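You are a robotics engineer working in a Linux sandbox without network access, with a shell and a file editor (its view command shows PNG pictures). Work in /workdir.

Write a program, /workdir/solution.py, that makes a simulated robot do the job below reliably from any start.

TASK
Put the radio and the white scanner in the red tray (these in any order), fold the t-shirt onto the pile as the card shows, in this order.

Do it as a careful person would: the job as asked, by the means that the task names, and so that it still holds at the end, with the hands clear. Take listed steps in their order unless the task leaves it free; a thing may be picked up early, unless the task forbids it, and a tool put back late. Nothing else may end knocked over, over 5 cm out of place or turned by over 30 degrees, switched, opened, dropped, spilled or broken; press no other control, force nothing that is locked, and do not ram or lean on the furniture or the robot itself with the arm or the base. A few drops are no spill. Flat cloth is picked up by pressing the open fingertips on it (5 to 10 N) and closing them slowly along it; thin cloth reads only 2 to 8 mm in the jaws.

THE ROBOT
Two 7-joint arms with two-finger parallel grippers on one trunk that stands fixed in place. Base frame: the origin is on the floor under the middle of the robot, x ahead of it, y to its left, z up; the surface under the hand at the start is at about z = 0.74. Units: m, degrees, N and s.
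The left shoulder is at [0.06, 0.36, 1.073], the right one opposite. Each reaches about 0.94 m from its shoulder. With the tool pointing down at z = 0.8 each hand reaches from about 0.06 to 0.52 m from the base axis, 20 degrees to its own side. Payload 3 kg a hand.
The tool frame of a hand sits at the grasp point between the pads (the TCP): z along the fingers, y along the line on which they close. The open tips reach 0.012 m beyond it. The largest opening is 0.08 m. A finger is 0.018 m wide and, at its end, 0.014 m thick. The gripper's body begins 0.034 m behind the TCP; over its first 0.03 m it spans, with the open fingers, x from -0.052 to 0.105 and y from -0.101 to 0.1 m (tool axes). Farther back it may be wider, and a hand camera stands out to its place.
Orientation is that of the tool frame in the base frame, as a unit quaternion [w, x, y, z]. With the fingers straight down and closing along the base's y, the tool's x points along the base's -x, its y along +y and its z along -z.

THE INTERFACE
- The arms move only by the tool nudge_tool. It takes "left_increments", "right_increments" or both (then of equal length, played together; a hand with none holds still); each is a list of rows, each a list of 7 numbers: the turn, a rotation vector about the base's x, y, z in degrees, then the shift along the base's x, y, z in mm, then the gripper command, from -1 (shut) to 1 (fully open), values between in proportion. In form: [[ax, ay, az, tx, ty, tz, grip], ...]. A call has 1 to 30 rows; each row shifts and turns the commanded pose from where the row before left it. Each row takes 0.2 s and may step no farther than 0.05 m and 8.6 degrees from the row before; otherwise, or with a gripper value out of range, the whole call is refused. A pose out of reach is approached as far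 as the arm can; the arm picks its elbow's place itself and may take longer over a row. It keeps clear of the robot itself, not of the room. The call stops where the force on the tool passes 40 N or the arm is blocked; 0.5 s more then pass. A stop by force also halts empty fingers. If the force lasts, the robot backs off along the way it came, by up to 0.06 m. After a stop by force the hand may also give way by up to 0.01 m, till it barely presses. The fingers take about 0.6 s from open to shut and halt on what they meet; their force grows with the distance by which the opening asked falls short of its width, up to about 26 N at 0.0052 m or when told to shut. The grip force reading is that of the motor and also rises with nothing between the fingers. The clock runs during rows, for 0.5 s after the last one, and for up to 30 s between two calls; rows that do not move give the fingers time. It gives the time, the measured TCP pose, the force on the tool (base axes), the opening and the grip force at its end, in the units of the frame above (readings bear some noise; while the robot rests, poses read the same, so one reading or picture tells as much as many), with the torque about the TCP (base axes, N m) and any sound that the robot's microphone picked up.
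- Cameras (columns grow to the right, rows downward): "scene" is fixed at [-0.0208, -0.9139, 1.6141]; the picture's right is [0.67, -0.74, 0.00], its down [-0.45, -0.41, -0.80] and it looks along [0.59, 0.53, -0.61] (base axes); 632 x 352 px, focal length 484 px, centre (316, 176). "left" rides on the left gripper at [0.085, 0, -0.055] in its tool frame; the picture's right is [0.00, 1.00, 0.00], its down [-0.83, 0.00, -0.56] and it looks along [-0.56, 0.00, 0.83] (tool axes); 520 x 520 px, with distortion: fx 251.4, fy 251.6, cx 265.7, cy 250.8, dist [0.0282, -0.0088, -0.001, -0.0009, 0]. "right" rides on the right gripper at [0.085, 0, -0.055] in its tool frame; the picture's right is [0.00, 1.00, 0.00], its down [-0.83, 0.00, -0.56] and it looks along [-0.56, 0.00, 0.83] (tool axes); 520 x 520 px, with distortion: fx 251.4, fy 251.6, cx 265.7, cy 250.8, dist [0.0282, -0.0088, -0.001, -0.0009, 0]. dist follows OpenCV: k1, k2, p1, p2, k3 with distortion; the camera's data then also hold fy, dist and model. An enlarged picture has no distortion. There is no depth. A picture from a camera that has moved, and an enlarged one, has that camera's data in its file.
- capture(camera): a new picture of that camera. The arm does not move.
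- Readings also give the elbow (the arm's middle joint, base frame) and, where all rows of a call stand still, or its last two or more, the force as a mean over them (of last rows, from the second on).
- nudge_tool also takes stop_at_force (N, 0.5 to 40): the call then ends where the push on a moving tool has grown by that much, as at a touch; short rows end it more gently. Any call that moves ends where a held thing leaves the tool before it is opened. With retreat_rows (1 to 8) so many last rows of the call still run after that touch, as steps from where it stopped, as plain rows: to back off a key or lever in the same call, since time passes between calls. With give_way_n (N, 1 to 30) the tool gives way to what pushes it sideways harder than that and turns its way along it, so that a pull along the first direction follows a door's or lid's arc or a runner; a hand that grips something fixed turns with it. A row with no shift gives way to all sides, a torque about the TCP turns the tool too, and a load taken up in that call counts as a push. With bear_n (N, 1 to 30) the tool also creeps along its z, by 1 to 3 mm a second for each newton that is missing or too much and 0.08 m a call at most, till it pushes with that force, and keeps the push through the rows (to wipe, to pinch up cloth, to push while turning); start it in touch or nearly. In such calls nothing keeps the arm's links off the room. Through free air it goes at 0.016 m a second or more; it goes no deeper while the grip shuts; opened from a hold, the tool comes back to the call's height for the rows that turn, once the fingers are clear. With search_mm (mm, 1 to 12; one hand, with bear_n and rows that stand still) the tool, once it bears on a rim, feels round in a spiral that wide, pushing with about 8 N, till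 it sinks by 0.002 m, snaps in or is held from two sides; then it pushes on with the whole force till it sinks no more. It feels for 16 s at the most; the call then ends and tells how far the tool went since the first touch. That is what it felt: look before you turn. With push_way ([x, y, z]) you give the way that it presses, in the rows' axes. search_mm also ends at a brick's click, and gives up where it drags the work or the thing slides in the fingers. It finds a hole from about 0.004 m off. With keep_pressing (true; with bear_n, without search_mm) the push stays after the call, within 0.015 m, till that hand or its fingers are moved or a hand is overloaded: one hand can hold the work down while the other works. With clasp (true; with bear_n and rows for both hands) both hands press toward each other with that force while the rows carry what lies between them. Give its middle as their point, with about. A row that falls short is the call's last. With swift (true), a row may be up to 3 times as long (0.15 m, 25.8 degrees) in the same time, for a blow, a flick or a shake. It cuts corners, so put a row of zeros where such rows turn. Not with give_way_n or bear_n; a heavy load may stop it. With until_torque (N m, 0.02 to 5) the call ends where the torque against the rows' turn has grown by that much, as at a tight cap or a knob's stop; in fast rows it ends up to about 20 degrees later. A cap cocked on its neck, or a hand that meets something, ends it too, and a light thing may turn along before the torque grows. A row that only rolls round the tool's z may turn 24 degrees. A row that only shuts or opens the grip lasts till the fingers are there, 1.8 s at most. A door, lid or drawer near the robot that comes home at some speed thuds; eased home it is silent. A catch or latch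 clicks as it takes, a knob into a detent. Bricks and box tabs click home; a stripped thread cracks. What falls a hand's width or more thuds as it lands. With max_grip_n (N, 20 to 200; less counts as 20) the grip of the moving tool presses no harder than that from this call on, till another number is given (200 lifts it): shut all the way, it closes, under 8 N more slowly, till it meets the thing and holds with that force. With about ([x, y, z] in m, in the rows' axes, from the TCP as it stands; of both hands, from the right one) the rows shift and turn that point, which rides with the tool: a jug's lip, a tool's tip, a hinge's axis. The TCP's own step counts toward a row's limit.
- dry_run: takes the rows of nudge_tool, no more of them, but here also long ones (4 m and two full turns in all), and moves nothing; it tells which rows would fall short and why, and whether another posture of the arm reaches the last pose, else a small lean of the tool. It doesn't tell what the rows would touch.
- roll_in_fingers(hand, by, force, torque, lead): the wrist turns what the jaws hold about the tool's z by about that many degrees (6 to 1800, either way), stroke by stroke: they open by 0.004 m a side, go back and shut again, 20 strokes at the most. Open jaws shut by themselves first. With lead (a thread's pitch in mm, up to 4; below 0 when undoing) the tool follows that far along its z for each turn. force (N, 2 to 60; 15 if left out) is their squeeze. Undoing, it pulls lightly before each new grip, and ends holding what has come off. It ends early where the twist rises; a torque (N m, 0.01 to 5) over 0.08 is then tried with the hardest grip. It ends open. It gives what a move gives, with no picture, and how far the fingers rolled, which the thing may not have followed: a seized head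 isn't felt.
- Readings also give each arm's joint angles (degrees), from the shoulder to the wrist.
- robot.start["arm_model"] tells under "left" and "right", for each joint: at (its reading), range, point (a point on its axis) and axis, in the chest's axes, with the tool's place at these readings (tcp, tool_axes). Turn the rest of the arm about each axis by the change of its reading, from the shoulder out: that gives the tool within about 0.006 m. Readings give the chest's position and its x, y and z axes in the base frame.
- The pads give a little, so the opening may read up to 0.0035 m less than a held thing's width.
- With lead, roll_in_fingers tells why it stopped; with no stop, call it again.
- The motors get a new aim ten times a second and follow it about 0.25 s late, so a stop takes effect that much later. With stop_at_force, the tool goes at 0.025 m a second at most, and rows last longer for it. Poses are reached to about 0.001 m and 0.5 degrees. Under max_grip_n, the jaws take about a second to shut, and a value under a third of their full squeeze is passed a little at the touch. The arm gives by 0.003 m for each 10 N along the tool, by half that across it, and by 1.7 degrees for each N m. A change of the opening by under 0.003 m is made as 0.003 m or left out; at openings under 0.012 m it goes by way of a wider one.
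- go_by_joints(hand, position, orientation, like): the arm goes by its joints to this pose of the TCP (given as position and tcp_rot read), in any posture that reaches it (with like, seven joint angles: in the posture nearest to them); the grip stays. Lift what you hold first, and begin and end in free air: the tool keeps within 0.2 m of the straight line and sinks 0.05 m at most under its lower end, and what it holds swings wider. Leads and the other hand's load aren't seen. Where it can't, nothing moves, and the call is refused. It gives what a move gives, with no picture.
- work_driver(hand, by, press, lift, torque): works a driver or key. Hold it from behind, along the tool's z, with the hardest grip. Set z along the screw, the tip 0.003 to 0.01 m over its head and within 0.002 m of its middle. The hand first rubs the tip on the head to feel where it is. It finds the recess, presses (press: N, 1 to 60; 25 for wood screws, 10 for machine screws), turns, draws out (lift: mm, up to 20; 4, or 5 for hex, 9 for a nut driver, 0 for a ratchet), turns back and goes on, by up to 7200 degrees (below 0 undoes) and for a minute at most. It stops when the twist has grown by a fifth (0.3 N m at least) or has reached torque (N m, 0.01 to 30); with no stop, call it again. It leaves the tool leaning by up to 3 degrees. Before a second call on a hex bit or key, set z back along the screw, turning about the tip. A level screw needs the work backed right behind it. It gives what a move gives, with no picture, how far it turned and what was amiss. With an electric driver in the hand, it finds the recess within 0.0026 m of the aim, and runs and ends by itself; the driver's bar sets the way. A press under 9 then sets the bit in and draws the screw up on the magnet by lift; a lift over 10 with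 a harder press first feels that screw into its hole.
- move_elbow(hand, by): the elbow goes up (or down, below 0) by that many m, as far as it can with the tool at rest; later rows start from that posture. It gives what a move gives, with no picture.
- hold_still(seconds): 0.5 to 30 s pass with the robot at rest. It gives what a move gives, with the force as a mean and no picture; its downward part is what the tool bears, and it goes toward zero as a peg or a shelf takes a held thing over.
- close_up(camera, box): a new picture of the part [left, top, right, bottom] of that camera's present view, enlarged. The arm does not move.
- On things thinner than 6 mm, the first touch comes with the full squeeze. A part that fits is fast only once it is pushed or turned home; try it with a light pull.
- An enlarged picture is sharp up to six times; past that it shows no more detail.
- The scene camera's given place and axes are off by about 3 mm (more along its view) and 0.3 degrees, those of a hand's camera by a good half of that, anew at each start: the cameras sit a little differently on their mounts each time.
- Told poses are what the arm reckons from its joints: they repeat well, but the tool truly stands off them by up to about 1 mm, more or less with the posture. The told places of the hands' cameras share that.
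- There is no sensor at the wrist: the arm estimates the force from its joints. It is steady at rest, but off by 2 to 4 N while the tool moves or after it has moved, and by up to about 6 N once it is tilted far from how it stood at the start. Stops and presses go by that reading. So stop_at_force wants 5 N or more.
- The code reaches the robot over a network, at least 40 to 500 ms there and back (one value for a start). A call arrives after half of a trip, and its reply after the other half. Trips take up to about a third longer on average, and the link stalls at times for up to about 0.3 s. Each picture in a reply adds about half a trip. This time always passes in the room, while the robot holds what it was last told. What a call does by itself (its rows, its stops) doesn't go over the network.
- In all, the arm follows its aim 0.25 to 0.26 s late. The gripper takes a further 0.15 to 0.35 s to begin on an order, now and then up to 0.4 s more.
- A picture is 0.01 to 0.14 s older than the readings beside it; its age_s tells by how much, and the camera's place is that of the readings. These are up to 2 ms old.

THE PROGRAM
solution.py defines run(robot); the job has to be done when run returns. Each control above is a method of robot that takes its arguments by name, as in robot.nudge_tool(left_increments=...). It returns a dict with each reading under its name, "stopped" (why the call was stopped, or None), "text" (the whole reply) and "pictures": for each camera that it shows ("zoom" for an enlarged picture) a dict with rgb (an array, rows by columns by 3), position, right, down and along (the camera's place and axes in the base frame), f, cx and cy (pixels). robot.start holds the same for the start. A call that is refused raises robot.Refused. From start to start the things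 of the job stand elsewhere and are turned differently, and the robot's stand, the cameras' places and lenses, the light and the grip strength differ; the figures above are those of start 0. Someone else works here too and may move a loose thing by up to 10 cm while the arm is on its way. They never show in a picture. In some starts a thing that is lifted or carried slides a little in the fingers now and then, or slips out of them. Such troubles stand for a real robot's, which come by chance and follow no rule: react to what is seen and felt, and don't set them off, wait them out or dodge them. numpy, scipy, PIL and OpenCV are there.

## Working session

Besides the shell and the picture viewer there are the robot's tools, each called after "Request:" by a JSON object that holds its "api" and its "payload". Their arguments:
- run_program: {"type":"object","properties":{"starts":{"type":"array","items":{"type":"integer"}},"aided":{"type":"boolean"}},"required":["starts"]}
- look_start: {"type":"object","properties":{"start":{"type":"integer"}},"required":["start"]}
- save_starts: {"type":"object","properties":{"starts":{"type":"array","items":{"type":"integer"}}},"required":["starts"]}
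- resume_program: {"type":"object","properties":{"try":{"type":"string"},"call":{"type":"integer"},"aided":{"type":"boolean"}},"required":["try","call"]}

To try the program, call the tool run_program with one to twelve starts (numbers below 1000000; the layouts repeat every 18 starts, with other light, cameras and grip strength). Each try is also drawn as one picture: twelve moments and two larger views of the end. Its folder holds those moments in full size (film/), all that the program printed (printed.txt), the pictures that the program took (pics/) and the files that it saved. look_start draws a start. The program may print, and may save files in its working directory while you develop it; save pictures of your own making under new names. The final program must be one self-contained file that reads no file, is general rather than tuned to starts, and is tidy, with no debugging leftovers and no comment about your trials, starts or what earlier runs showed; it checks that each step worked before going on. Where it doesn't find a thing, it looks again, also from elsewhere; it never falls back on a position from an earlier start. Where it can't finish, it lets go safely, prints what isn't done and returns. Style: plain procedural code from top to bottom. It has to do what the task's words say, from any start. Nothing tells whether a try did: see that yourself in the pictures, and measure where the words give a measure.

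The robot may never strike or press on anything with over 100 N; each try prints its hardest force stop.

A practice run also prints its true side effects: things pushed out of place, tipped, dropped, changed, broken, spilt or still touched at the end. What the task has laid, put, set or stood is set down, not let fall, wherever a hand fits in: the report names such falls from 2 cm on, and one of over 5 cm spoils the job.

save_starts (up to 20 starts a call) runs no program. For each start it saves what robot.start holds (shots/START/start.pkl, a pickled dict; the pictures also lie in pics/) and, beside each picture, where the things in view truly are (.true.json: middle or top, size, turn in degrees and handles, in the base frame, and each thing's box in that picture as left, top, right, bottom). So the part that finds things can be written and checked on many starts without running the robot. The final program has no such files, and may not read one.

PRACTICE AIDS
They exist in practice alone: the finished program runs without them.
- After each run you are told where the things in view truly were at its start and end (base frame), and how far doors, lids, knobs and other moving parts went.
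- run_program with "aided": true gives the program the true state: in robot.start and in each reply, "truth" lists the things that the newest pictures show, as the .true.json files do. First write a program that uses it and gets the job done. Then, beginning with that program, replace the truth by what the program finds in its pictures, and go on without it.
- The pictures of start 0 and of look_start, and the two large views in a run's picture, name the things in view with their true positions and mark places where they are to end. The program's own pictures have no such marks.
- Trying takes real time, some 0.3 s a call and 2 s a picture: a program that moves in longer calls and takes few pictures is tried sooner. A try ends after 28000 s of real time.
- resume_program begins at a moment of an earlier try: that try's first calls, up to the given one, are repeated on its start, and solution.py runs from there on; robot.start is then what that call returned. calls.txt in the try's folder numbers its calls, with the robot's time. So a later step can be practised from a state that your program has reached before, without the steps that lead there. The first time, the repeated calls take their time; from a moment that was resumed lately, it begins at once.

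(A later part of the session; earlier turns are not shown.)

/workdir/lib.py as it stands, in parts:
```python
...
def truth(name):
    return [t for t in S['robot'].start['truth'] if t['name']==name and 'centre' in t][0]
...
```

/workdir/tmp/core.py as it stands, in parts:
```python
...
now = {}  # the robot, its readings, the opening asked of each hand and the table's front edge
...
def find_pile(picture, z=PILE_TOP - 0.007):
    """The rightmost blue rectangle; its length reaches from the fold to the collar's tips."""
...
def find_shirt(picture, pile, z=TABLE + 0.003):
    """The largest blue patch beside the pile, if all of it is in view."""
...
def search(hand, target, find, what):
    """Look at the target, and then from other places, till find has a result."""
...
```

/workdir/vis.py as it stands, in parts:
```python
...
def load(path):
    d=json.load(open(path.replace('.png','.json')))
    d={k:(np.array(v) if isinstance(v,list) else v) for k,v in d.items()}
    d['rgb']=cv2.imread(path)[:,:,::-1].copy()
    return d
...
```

View /workdir/tmp/o.png

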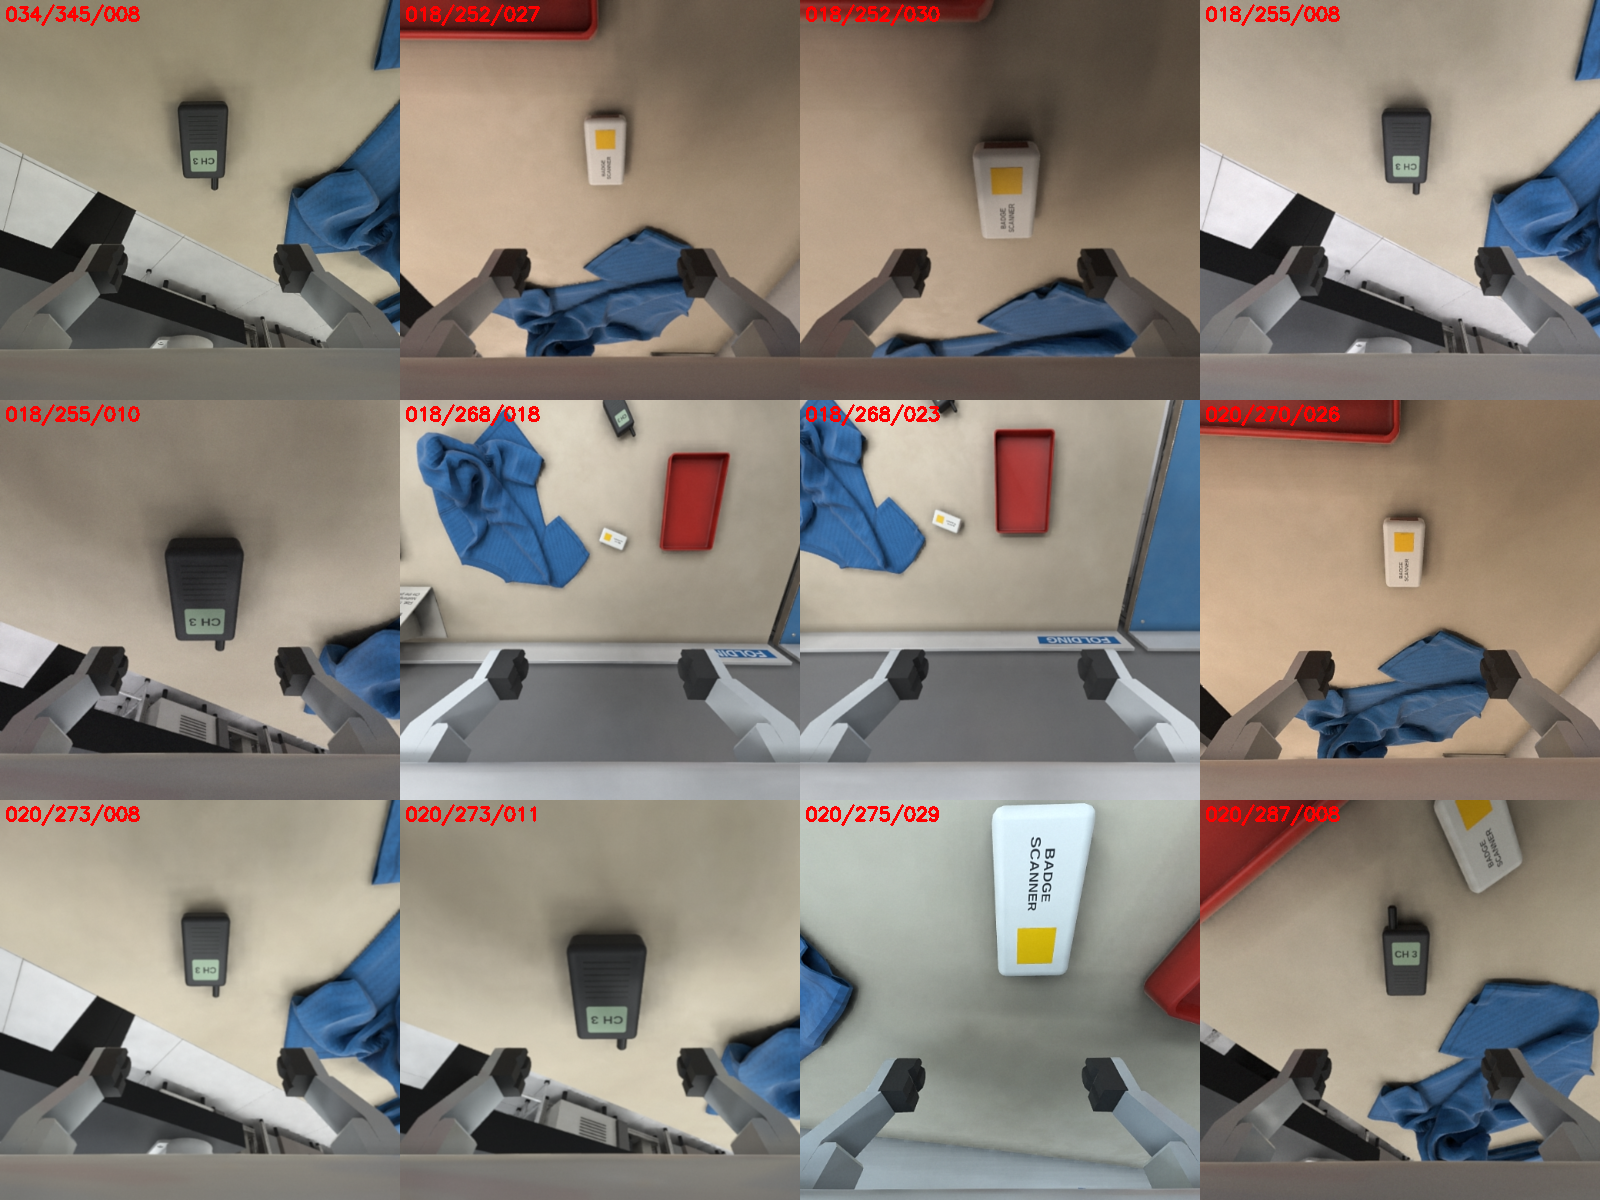

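```bash
cd /workdir; cat > tmp/vt2.py <<'E'
import sys,glob,json,re
sys.path.insert(0,'tmp'); sys.path.insert(0,'.')
import core as C, core_old as O, numpy as np, cv2
from vis import load
from multiprocessing import Pool
cv2.setNumThreads(1)
def one(d):
    log=open(d+'/log.txt').read(); L=[l for l in log.split('\n') if ' PIC ' in l]
    F=sorted(f for f in glob.glob(d+'/pics/*.png') if not f.split('/')[-1].startswith('000'))[-len(L):]
    e=float(re.search(r'find_table_edge\(\) -> ([\d.]+)',log)[1]); C.now['table_edge']=O.now['table_edge']=e
    out=[]; home=None
    for f,l in zip(F,L):
        if 'PIC right' not in l or 'side_view' in l: continue
        p=load(f)
        if p['position'][2]<1.1: continue
        if home is None:
            a,b=C.find_pile(p),O.find_pile(p)
            if b is None: out.append((f,'pile',a is None)); continue
            home=b; out.append((f,'pile',None if a is None else (*(a.middle-b.middle),a.length-b.length,a.width-b.width,(a.yaw-b.yaw)/1000,a.length,a.width)))
        else:
            a,b=C.find_shirt(p,home),O.find_shirt(p,home)
            if b is None or a is None:
                if (a is None)!=(b is None): out.append((f,'diff',a is None))
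                continue
            per=cv2.arcLength(max(cv2.findContours(b.astype(np.uint8),0,1)[0],key=len),True)
            out.append((f,'shirt',((a&~b).sum()/per*2e-3,(b&~a).sum()/per*2e-3)))
    return out
if __name__=='__main__':
    ds=[d for r in sys.argv[1:] for d in sorted(glob.glob(f'runs/{r}_start*'))]
    R=sum(Pool(2).map(one,ds),[])
    np.set_printoptions(suppress=True,precision=1)
    for k in ('pile','shirt'):
        e=np.array([r[2] for r in R if r[1]==k and isinstance(r[2],tuple)])*1000
        print(k,len(e),'mean',e.mean(0),'sd',e.std(0),'min',e.min(0),'max',e.max(0))
    print([r for r in R if not isinstance(r[2],tuple)])
    print(sorted([(round(max(r[2])*1000,1),r[0]) for r in R if r[1]=='shirt'])[-4:])
E
python3 tmp/vt2.py 018 020 021 022 024 034; python3 met.py 034 | grep -v "^    " | cut -c1-120;  python3 met.py 034 | grep "^    " | sed 's/own.*top/top/'
```

```text
pile 69 mean [ -0.1  -0.   -0.4  -0.4  -0.  352.  274.6] sd [0.3 0.1 1.1 0.9 0.1 1.6 2.2] min [ -0.9  -1.   -4.1  -2.8  -0.2 348.  271. ] max [  0.7   0.3   2.3   1.6   0.1 356.5 280.2]
shirt 419 mean [0.1 0.2] sd [0.2 0.4] min [0. 0.] max [1.2 3. ]
[('runs/020_start270/pics/070_right.png', 'diff', True)]
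[(np.float64(2.0), 'runs/024_start338/pics/149_right.png'), (np.float64(2.0), 'runs/024_start338/pics/160_right.png'), (np.float64(2.9), 'runs/024_start325/pics/154_right.png'), (np.float64(3.0), 'runs/024_start325/pics/148_right.png')]
342 L0 [18 2] hem 70/45 fold 62/57 stops 1 short 0
343 L1 [26 2] hem 52/33 fold 74/70 stops 0 short 0
344 L2 [18 7] hem 47/40 fold 65/67 stops 1 short 0
345 L3 [26 7] hem 50/74 fold 70/43 stops 0 short 0
346 L4 [18 2] hem 60/48 fold 80/68 stops 1 short 0
347 L5 [26 2] hem 47/49 fold 79/79 stops 0 short 0
348 L6 [18 7] hem 54/46 fold 54/76 stops 0 short 0
350 L8 [26 7] hem 46/43 fold 57/65 stops 0 short 0
352 L10 [18 2] hem - fold - stops 0 short 0
353 L11 [26 2] hem 53/70 fold 63/66 stops 0 short 4
354 L12 [18 7] hem 34/75 fold 70/66 stops 1 short 0
357 L15 [26 7] hem - fold - stops 0 short 0
    corners [[-181,-115],[-171,140],[154,-111],[156,122]] neck [160,0] top 41 | pile moved [-2. -5.] 0 
    corners [[-185,-130],[-179,135],[175,-100],[135,113]] neck [164,-23] top 49 | pile moved [ 5. -3.] -1 
    corners [[-179,-130],[-175,136],[129,-144],[144,118]] neck [160,-17] top 42 | pile moved [0. 0.] 0 
    corners [[-178,-142],[-168,136],[163,-130],[147,109]] neck [164,-19] top 42 | pile moved [-15.  -2.] 1 
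    corners [[-194,-138],[-196,127],[138,-130],[121,119]] neck [139,-12] top 42 | pile moved [ 1. -2.] 1 
    corners [[-176,-128],[-167,138],[137,-122],[151,129]] neck [161,2] top 45 | pile moved [4. 1.] -1 
    corners [[-186,-139],[-177,135],[182,-89],[130,132]] neck [162,-10] top 37 | pile moved [-1.  2.] 1 
    corners [[-178,-132],[-180,116],[167,-118],[143,136]] neck [169,5] top 40 | pile moved [0. 0.] 0 
    corners [[-59,160],[-229,356],[218,398],[62,639]] neck [199,339] top 73 | pile moved [0. 0.] 0 : the radio in the tray, the scanner in the tray, the t-shirt folded on its pile (I cannot find the radio and the tray).
    corners [[-177,-133],[-180,132],[136,-116],[144,135]] neck [154,3] top 50 | pile moved [0. 0.] 0 
    corners [[-177,-134],[-175,130],[160,-121],[142,131]] neck [172,-10] top 41 | pile moved [4. 1.] -1 
    corners [[-149,445],[5,236],[300,452],[163,705]] neck [277,395] top 73 | pile moved [0. 0.] 0 Not done: the scanner in the tray, the t-shirt folded on its pile (the scanner does not get into the tray).
```

```bash
cd /workdir; python3 - <<'E'
import glob,json,re,numpy as np
for d in sorted(glob.glob('runs/034_start*')+glob.glob('runs/024_start*')):
    T=[json.loads(l) for l in open(d+'/truth.txt')]
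    L=open(d+'/log.txt').read().split('\n'); out=[]
    for i,l in enumerate(L):
        m=re.match(r'\s+find_pile\(\) -> \(\[(.*?), (.*?)\] (\S+) (\S+) (\S+)\)',l)
        if m:
            n=int(L[i-1].split()[0]); P=[t for k,t in T if k==n and t['name'].startswith('folded') and t['centre'][2]>0.76]
            if P: out.append('%.0f %.0f %.1f'%((float(m[1])-P[0]['centre'][0])*1e3,(float(m[2])-P[0]['centre'][1])*1e3,float(m[3])-P[0]['yaw']-90))
    print(d[5:],' | '.join(out))
E
```

```text
024_start324 
024_start325 
024_start326 
024_start327 
024_start328 
024_start330 
024_start331 
024_start333 
024_start334 
024_start337 
024_start338 
024_start340 
034_start342 
034_start343 
034_start344 
034_start345 
034_start346 
034_start347 
034_start348 
034_start350 
034_start352 
034_start353 
034_start354 
034_start357 
```

```bash
cd /workdir; grep -n -B1 "find_pile" runs/034_start342/log.txt | cut -c1-200; python3 - <<'E'
import json
T=[json.loads(l) for l in open('/workdir/runs/034_start342/truth.txt')]
for n,t in T:
    if t['name'].startswith('folded'): print(n,t['name'],t['centre'],t['yaw'])
E
```

```text
59- 38 search:395/capture:377       PIC right
60:      find_pile() -> ([0.4964, -0.6229] -0.6126 0.3534 0.2747)
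--
116- 86 search:395/capture:377       PIC right
117:      find_pile() -> ([0.4948, -0.6228] -0.6275 0.3521 0.2745)
--
125- 93 search:395/capture:377       PIC right
126:      find_pile() -> ([0.4924, -0.3688] 1.9717 0.3490 0.2723)
3 folded blue t-shirt [0.499, -0.624, 0.769] -90.0
3 folded blue t-shirt [0.516, -0.621, 0.749] -93.0
5 folded blue t-shirt [0.499, -0.624, 0.769] -90.0
5 folded blue t-shirt [0.516, -0.621, 0.749] -93.0
7 folded blue t-shirt [0.499, -0.624, 0.769] -90.0
7 folded blue t-shirt [0.516, -0.621, 0.749] -93.0
9 folded blue t-shirt [0.499, -0.624, 0.769] -90.0
9 folded blue t-shirt [0.516, -0.621, 0.749] -93.0
18 folded blue t-shirt [0.499, -0.624, 0.769] -90.0
18 folded blue t-shirt [0.516, -0.621, 0.749] -93.0
20 folded blue t-shirt [0.499, -0.624, 0.769] -90.0
20 folded blue t-shirt [0.516, -0.621, 0.749] -93.0
22 folded blue t-shirt [0.499, -0.624, 0.769] -90.0
22 folded blue t-shirt [0.516, -0.621, 0.749] -93.0
24 folded blue t-shirt [0.499, -0.624, 0.769] -90.0
24 folded blue t-shirt [0.516, -0.621, 0.749] -93.0
33 folded blue t-shirt [0.499, -0.624, 0.769] -90.0
33 folded blue t-shirt [0.516, -0.621, 0.749] -93.0
35 folded blue t-shirt [0.499, -0.624, 0.769] -90.0
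35 folded blue t-shirt [0.516, -0.621, 0.749] -93.0
121 folded blue t-shirt [0.497, -0.629, 0.769] -90.0
121 folded blue t-shirt [0.516, -0.627, 0.749] -91.0
122 folded blue t-shirt [0.497, -0.629, 0.769] -90.0
122 folded blue t-shirt [0.516, -0.627, 0.749] -91.0
```

```bash
cd /workdir; cat st.py | head -30; python3 st.py 034 side_view 0 tmp/o.png 4 0 0 0 0 0 0
```

```text
import sys,glob,subprocess,re
# st.py run tag nth out cols res x0 x1 y0 y1 z [starts...]: nth picture whose log line contains tag
from vis import *
run,tag,nth,out=sys.argv[1:5]; cols=int(sys.argv[5]); res,x0,x1,y0,y1,z=map(float,sys.argv[6:12]); starts=sys.argv[12:]
ds=[f'runs/{run}_start{k}' for k in starts] or sorted(glob.glob(f'runs/{run}_start*'),key=lambda s:int(s.split('start')[-1]))
ims=[]
for d in ds:
    L=[l for l in open(d+'/log.txt') if ' PIC ' in l]
    F=sorted(f for f in glob.glob(d+'/pics/*.png') if not f.split('/')[-1].startswith('000'))[-len(L):]
    F=[f for f,l in zip(F,L) if re.search(tag,l)]
    if not len(F)>int(nth)>=-len(F): continue
    f=F[int(nth)]
    im=ortho(load(f),z=z,x0=x0,x1=x1,y0=y0,y1=y1,res=res) if res>0 else cv2.imread(f)
    k=int(d.split('start')[-1])
    cv2.putText(im,'%d (L%d) %s'%(k,k%18,f.split('/')[-1][:-4]),(30,im.shape[0]-6),0,0.5,(0,120,0),2); ims.append(im)
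rows=[np.hstack(ims[i:i+cols]) for i in range(0,len(ims),cols)]
W=max(r.shape[1] for r in rows)
cv2.imwrite(out,np.vstack([np.pad(r,((0,0),(0,W-r.shape[1]),(0,0))) for r in rows]))
```

View /workdir/tmp/o.png

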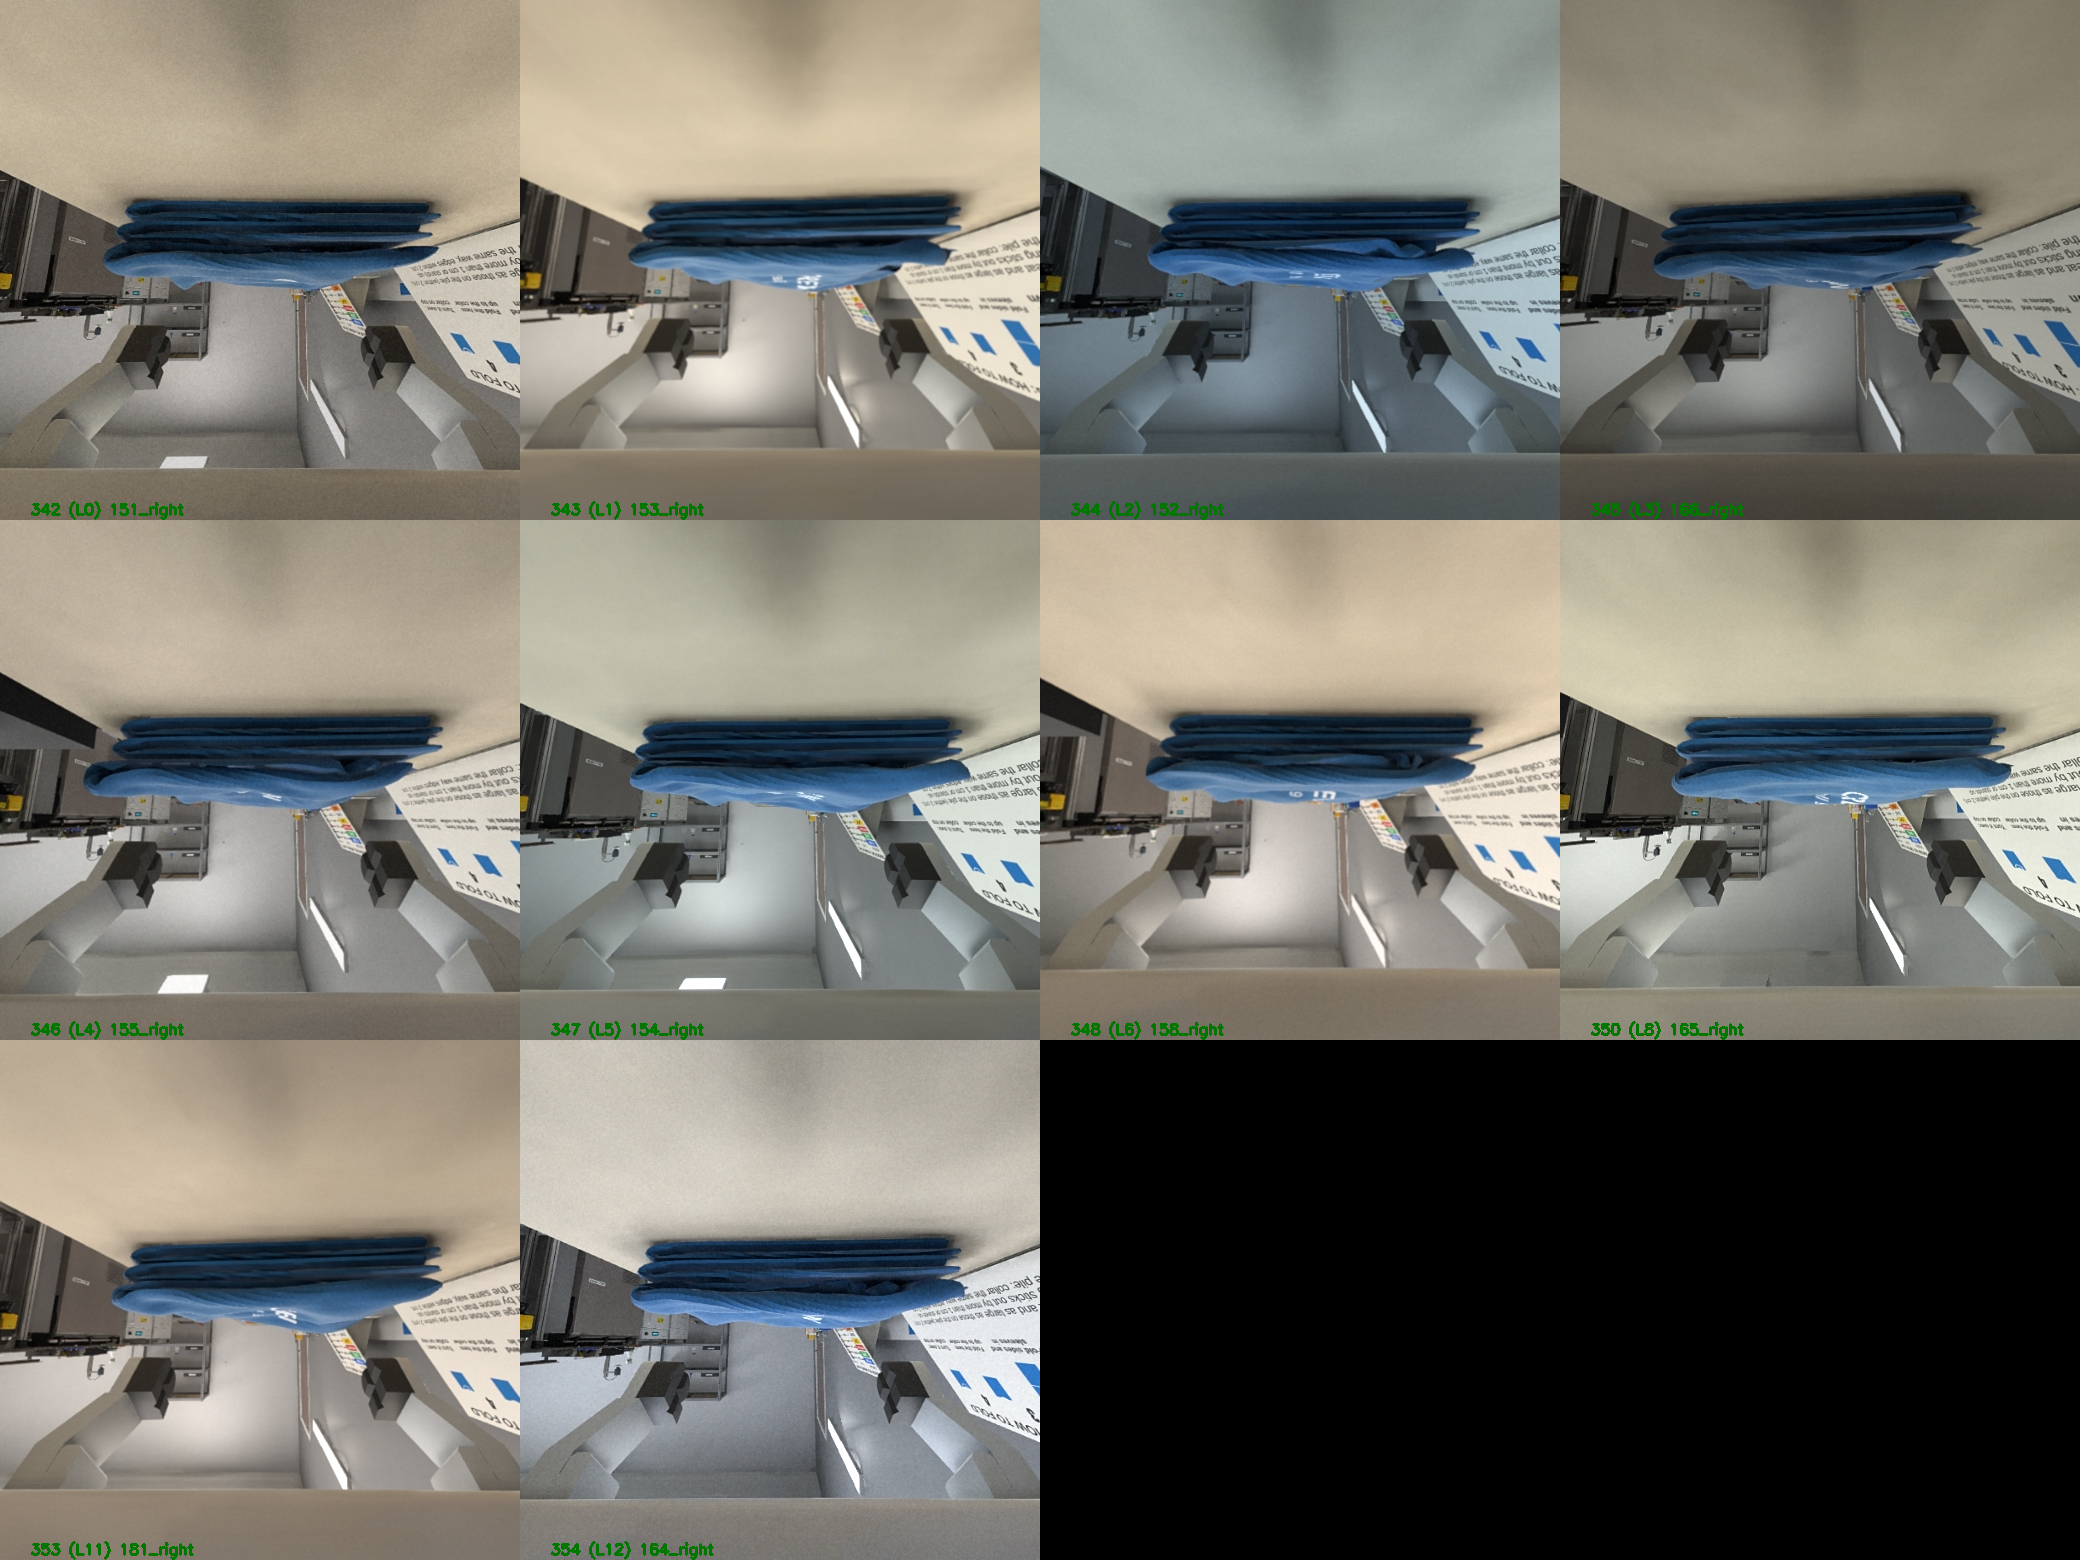

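```bash
cd /workdir; grep -B1 "SHORT" runs/034_start353/log.txt | cut -c1-330; grep "STOP" runs/034_start*/log.txt | cut -c1-260; python3 st.py 034 "look_at_shirt|search|fold" -1 tmp/o.png 4 0 0 0 0 0 0 353; grep PIC runs/034_start353/log.txt | tail -12
```

```text
  6 stow:498/go:373              t=9/7 l [0.831 0.288 1.013] F[-0.2, 0.9, 1.7] o0.0801 
   SHORT left : row 10 (row 10: the arm is stretched; short by 0.006 m and 1.0 degrees) [6.0, 65.0, 0.1, 23.3, -2.4, 96.1, -58.0] [-19.6, -17.7, 1.8, 126.0, 0.5, 71.5, -18.1]
--
  8 stow:498/pick_up:475         t=10/9 l [0.835 0.292 1.004] F[-0.6, 1.0, 1.5] o0.0801 
   SHORT left : row 1 (row 1: the arm is stretched; short by 0.032 m and 3.0 degrees) [5.6, 63.1, 0.3, 28.1, -2.6, 93.0, -59.2] [-19.6, -17.7, 1.8, 126.0, 0.5, 71.5, -18.1]
--
 14 stow:498/go:373              t=19/21 l [0.834 0.288 1.008] F[-1.7, 1.5, -0.1] o0.0801 
   SHORT left : row 11 (row 11: the arm is stretched; short by 0.044 m and 6.0 degrees) [5.9, 61.1, -0.1, 31.3, -2.0, 91.5, -58.9] [-19.6, -17.7, 1.8, 126.0, 0.5, 71.5, -18.1]
--
 16 stow:498/pick_up:475         t=20/23 l [0.837 0.291 1.   ] F[-0.9, 0.0, 1.0] o0.0801 
   SHORT left : row 1 (row 1: the arm is stretched; short by 0.029 m and 3.0 degrees) [6.0, 63.9, -1.3, 27.4, -1.1, 92.5, -60.3] [-19.6, -17.7, 1.8, 126.0, 0.5, 71.5, -18.1]
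runs/034_start342/log.txt: 29 stow:502                     t=45/44 l [0.462 0.371 0.762] F[0.7, 2.5, 0.0] o0.0414 STOP stopped in row 1 (left hand): the force on the tool changed by as much as was asked; the commanded pose now lies on the row's line, as far al
runs/034_start344/log.txt: 61 fold_near_si:607/set_fingers:362 t=111/443 l [0.37  0.071 0.755] F[-0.3, -1.0, 2.0] o0.0027 r [ 0.31  -0.436  0.756] F[1.6, 1.9, 2.7] o0.0037 STOP stopped in row 1 (right hand): the force on the tool passed its limit at 40 N (the 
runs/034_start346/log.txt: 29 stow:502                     t=49/40 l [0.528 0.417 0.762] F[0.1, 1.1, 1.9] o0.0416 STOP stopped in row 1 (left hand): the force on the tool changed by as much as was asked; the commanded pose now lies on the row's line, as far al
runs/034_start354/log.txt: 14 stow:502                     t=24/23 l [0.414 0.27  0.762] F[1.5, 0.7, 0.1] o0.0479 STOP stopped in row 1 (left hand): the force on the tool changed by as much as was asked; the commanded pose now lies on the row's line, as far al
 73 fold_near_si:592/capture:377 PIC right
 75 fold_near_si:592/capture:377 PIC right
 77 fold_near_si:592/capture:377 PIC right
 87 fold_hem_up:632/capture:377  PIC right
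104 look_at_shir:510/capture:377 PIC right
106 search:395/capture:377       PIC right
113 search:395/capture:377       PIC right
128 tuck_in:762/capture:377      PIC right
133 tuck_in:762/capture:377      PIC right
144 look_at_pile:748/capture:377 PIC right
146 side_view:866/capture:377    PIC right
147                              PIC scene
```

```bash
cd /workdir; sed -n 1,60p runs/034_start353/log.txt | grep -v "find_tray\|SHORT" | cut -c1-150; python3 - <<'E'
import json,glob
for d in sorted(glob.glob('/workdir/runs/0[23][1240]_start*')):
    k=int(d.split('start')[-1])
    if k%18!=11: continue
    T=[json.loads(l) for l in open(d+'/truth.txt')]
    print(d[-12:],[(n,t['centre'][:2],t['yaw']) for n,t in T if t['name']=='radio'][:6])
E
python3 - <<'E'
import json,glob,numpy as np
seen={}
for d in sorted(glob.glob('/workdir/runs/0[123]*_start*/truth0.json')):
    k=int(d.split('start')[-1].split('/')[0]); T=json.load(open(d))
    if not T or k%18 in seen: continue
    g=lambda n:[t for t in T if t['name']==n]
    seen[k%18]=[(g(n)[0].get('centre',g(n)[0].get('top'))[:2],round(float(np.hypot(*(np.array(g(n)[0].get('centre',g(n)[0].get('top'))[:2])-[.06,.36]))),2)) if g(n) else None for n in ('radio','white scanner','red tray')]
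for k in sorted(seen): print(k,seen[k])
E
```

```text
VAR {'sag': 0.026, 'narrow': 0.002}
  1 search:395/go:369            t=2/1 r [ 0.5  -0.5   1.15] F[0.1, -1.0, 1.4] o0.0801 
  2 search:395/go:369            t=4/2 l [0.54 0.2  1.28] F[0.7, 0.6, 0.2] o0.0801 
  3 search:395/capture:377       PIC left
      find_table_edge() -> 0.2166
  4 stow:488/go:369              t=6/4 l [0.517 0.2   1.28 ] F[-0.5, 3.0, 1.5] o0.0801 
  5 stow:488/capture:377         PIC left
      find_thing(radio) -> ([0.965, 0.324] -90.0000 0.0850 0.0470)
      find_thing(scanner) -> ([0.5055, -0.0249] -57.5288 0.0763 0.0415)
   REFUSED stow:498/go:369 go_by_joints it found no way there; nothing moved
  6 stow:498/go:373              t=9/7 l [0.831 0.288 1.013] F[-0.2, 0.9, 1.7] o0.0801 
  7 stow:498/capture:377         PIC left
      find_thing(radio) -> ([0.949, 0.387] -90.0000 0.0870 0.0270)
  8 stow:498/pick_up:475         t=10/9 l [0.835 0.292 1.004] F[-0.6, 1.0, 1.5] o0.0801 
  9 stow:498/capture:377         PIC left
      find_thing(radio) -> None
 10 stow:503                     t=11/11 l [0.835 0.292 1.004] F[-0.1, 1.4, 1.1] o0.0801 
 11 stow:504                     t=13/13 l [0.835 0.292 0.919] F[-0.3, 0.0, 0.3] o0.0801 
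 12 stow:488/go:369              t=16/16 l [0.516 0.2   1.28 ] F[0.2, -0.9, 0.9] o0.0801 
 13 stow:488/capture:377         PIC left
      find_thing(radio) -> ([0.963, 0.324] -90.0000 0.0850 0.0470)
      find_thing(scanner) -> ([0.5047, -0.025] -56.8886 0.0764 0.0416)
   REFUSED stow:498/go:369 go_by_joints it found no way there; nothing moved
 14 stow:498/go:373              t=19/21 l [0.834 0.288 1.008] F[-1.7, 1.5, -0.1] o0.0801 
 15 stow:498/capture:377         PIC left
      find_thing(radio) -> ([0.947, 0.347] -90.0000 0.0870 0.0270)
 16 stow:498/pick_up:475         t=20/23 l [0.837 0.291 1.   ] F[-0.9, 0.0, 1.0] o0.0801 
 17 stow:498/capture:377         PIC left
      find_thing(radio) -> None
 18 stow:503                     t=21/24 l [0.837 0.291 0.999] F[-1.1, -0.1, 1.3] o0.0801 
 19 stow:504                     t=23/26 l [0.837 0.291 0.92 ] F[0.2, 0.4, 0.3] o0.0801 
 20 stow:488/go:369              t=26/28 l [0.517 0.2   1.28 ] F[-1.1, 0.6, -0.5] o0.0801 
 21 stow:488/capture:377         PIC left
      find_thing(radio) -> ([0.3041, 0.048] -29.0546 0.0983 0.0626)
      find_thing(scanner) -> ([0.5048, -0.0243] -57.2648 0.0774 0.0413)
 22 stow:498/go:369              t=29/31 l [0.304 0.048 0.9  ] F[-1.1, 0.7, -0.1] o0.0801 
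 23 stow:498/capture:377         PIC left
      find_thing(radio) -> ([0.3056, 0.0477] -30.0686 0.1047 0.0545)
 24 stow:498/pick_up:475         t=30/33 l [0.305 0.048 0.814] F[-1.0, -0.2, 4.2] o0.0801 
 25 stow:498/capture:377         PIC left
      find_thing(radio) -> ([0.3098, 0.0434] -29.7449 0.1109 0.0543)
 26 stow:498/pick_up:479         t=34/36 l [0.306 0.047 0.757] F[0.8, 0.1, 1.0] o0.0721 
 27 stow:498/pick_up:481         t=36/38 l [0.306 0.047 0.757] F[0.6, 0.1, 1.1] o0.0479 
 28 stow:499                     t=38/41 l [0.411 0.22  0.8  ] F[1.4, -1.5, 0.4] o0.0479 
 29 stow:500                     t=39/42 l [0.412 0.221 0.8  ] F[0.9, -0.9, 0.4] o0.0479 
 30 stow:502                     t=41/44 l [0.412 0.221 0.761] F[0.4, 1.8, -0.3] o0.0479 
 31 stow:503                     t=42/45 l [0.412 0.221 0.761] F[0.2, 1.4, 0.6] o0.0619 
 32 stow:504                     t=44/47 l [0.412 0.221 0.92 ] F[-0.3, 0.7, -1.5] o0.0801 
 33 stow:488/go:369              t=47/49 l [0.517 0.2   1.28 ] F[0.8, 0.0, -0.4] o0.0801 
 34 stow:488/capture:377         PIC left
      find_thing(radio) -> ([0.408, 0.22] -90.0000 0.1010 0.0490)
      find_thing(scanner) -> ([0.5048, -0.0251] -57.2648 0.0765 0.0415)
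020_start281 [(3, [0.303, 0.047], 151.0), (5, [0.303, 0.047], 151.0), (7, [0.303, 0.047], 151.0), (9, [0.303, 0.047], 151.0), (18, [0.414, 0.225], 91.0), (20, [0.414, 0.225], 91.0)]
022_start317 [(3, [0.303, 0.048], 151.0), (5, [0.303, 0.048], 151.0), (7, [0.303, 0.048], 151.0), (9, [0.303, 0.048], 151.0), (18, [0.409, 0.222], 90.0), (20, [0.409, 0.222], 90.0)]
034_start353 [(3, [0.303, 0.047], 151.0), (5, [0.303, 0.047], 151.0), (7, [0.303, 0.047], 151.0), (9, [0.303, 0.047], 151.0), (13, [0.303, 0.047], 151.0), (15, [0.303, 0.047], 151.0)]
0 [([0.536, 0.109], 0.54), ([0.646, 0.198], 0.61), ([0.52, 0.37], 0.46)]
1 [([0.487, 0.168], 0.47), ([0.767, 0.15], 0.74), ([0.52, 0.37], 0.46)]
2 [([0.3, 0.021], 0.42), ([0.396, -0.018], 0.51), ([0.47, 0.22], 0.43)]
3 [([0.556, -0.043], 0.64), ([0.706, 0.06], 0.71), ([0.67, 0.27], 0.62)]
4 [([0.388, 0.159], 0.38), ([0.627, 0.248], 0.58), ([0.47, 0.42], 0.41)]
5 [([0.477, 0.062], 0.51), ([0.673, 0.105], 0.66), ([0.52, 0.27], 0.47)]
6 [([0.431, 0.11], 0.45), ([0.606, 0.232], 0.56), ([0.47, 0.37], 0.41)]
7 [([0.361, 0.122], 0.38), ([0.706, 0.235], 0.66), ([0.52, 0.37], 0.46)]
8 [([0.546, 0.135], 0.54), ([0.587, 0.245], 0.54), ([0.52, 0.42], 0.46)]
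9 [([0.328, 0.083], 0.39), ([0.434, 0.077], 0.47), ([0.47, 0.37], 0.41)]
10 [([0.434, 0.099], 0.46), ([0.591, 0.206], 0.55), ([0.52, 0.37], 0.46)]
11 [([0.303, 0.048], 0.4), ([0.507, -0.018], 0.59), ([0.47, 0.22], 0.43)]
12 [([0.434, 0.019], 0.51), ([0.603, 0.088], 0.61), ([0.47, 0.27], 0.42)]
13 [([0.402, 0.133], 0.41), ([0.737, 0.193], 0.7), ([0.57, 0.37], 0.51)]
14 [([0.384, 0.106], 0.41), ([0.628, 0.189], 0.59), ([0.47, 0.37], 0.41)]
15 [([0.434, 0.164], 0.42), ([0.615, 0.234], 0.57), ([0.52, 0.42], 0.46)]
16 [([0.327, 0.173], 0.33), ([0.56, 0.154], 0.54), ([0.47, 0.37], 0.41)]
17 [([0.634, 0.168], 0.61), ([0.734, 0.228], 0.69), ([0.57, 0.37], 0.51)]
```

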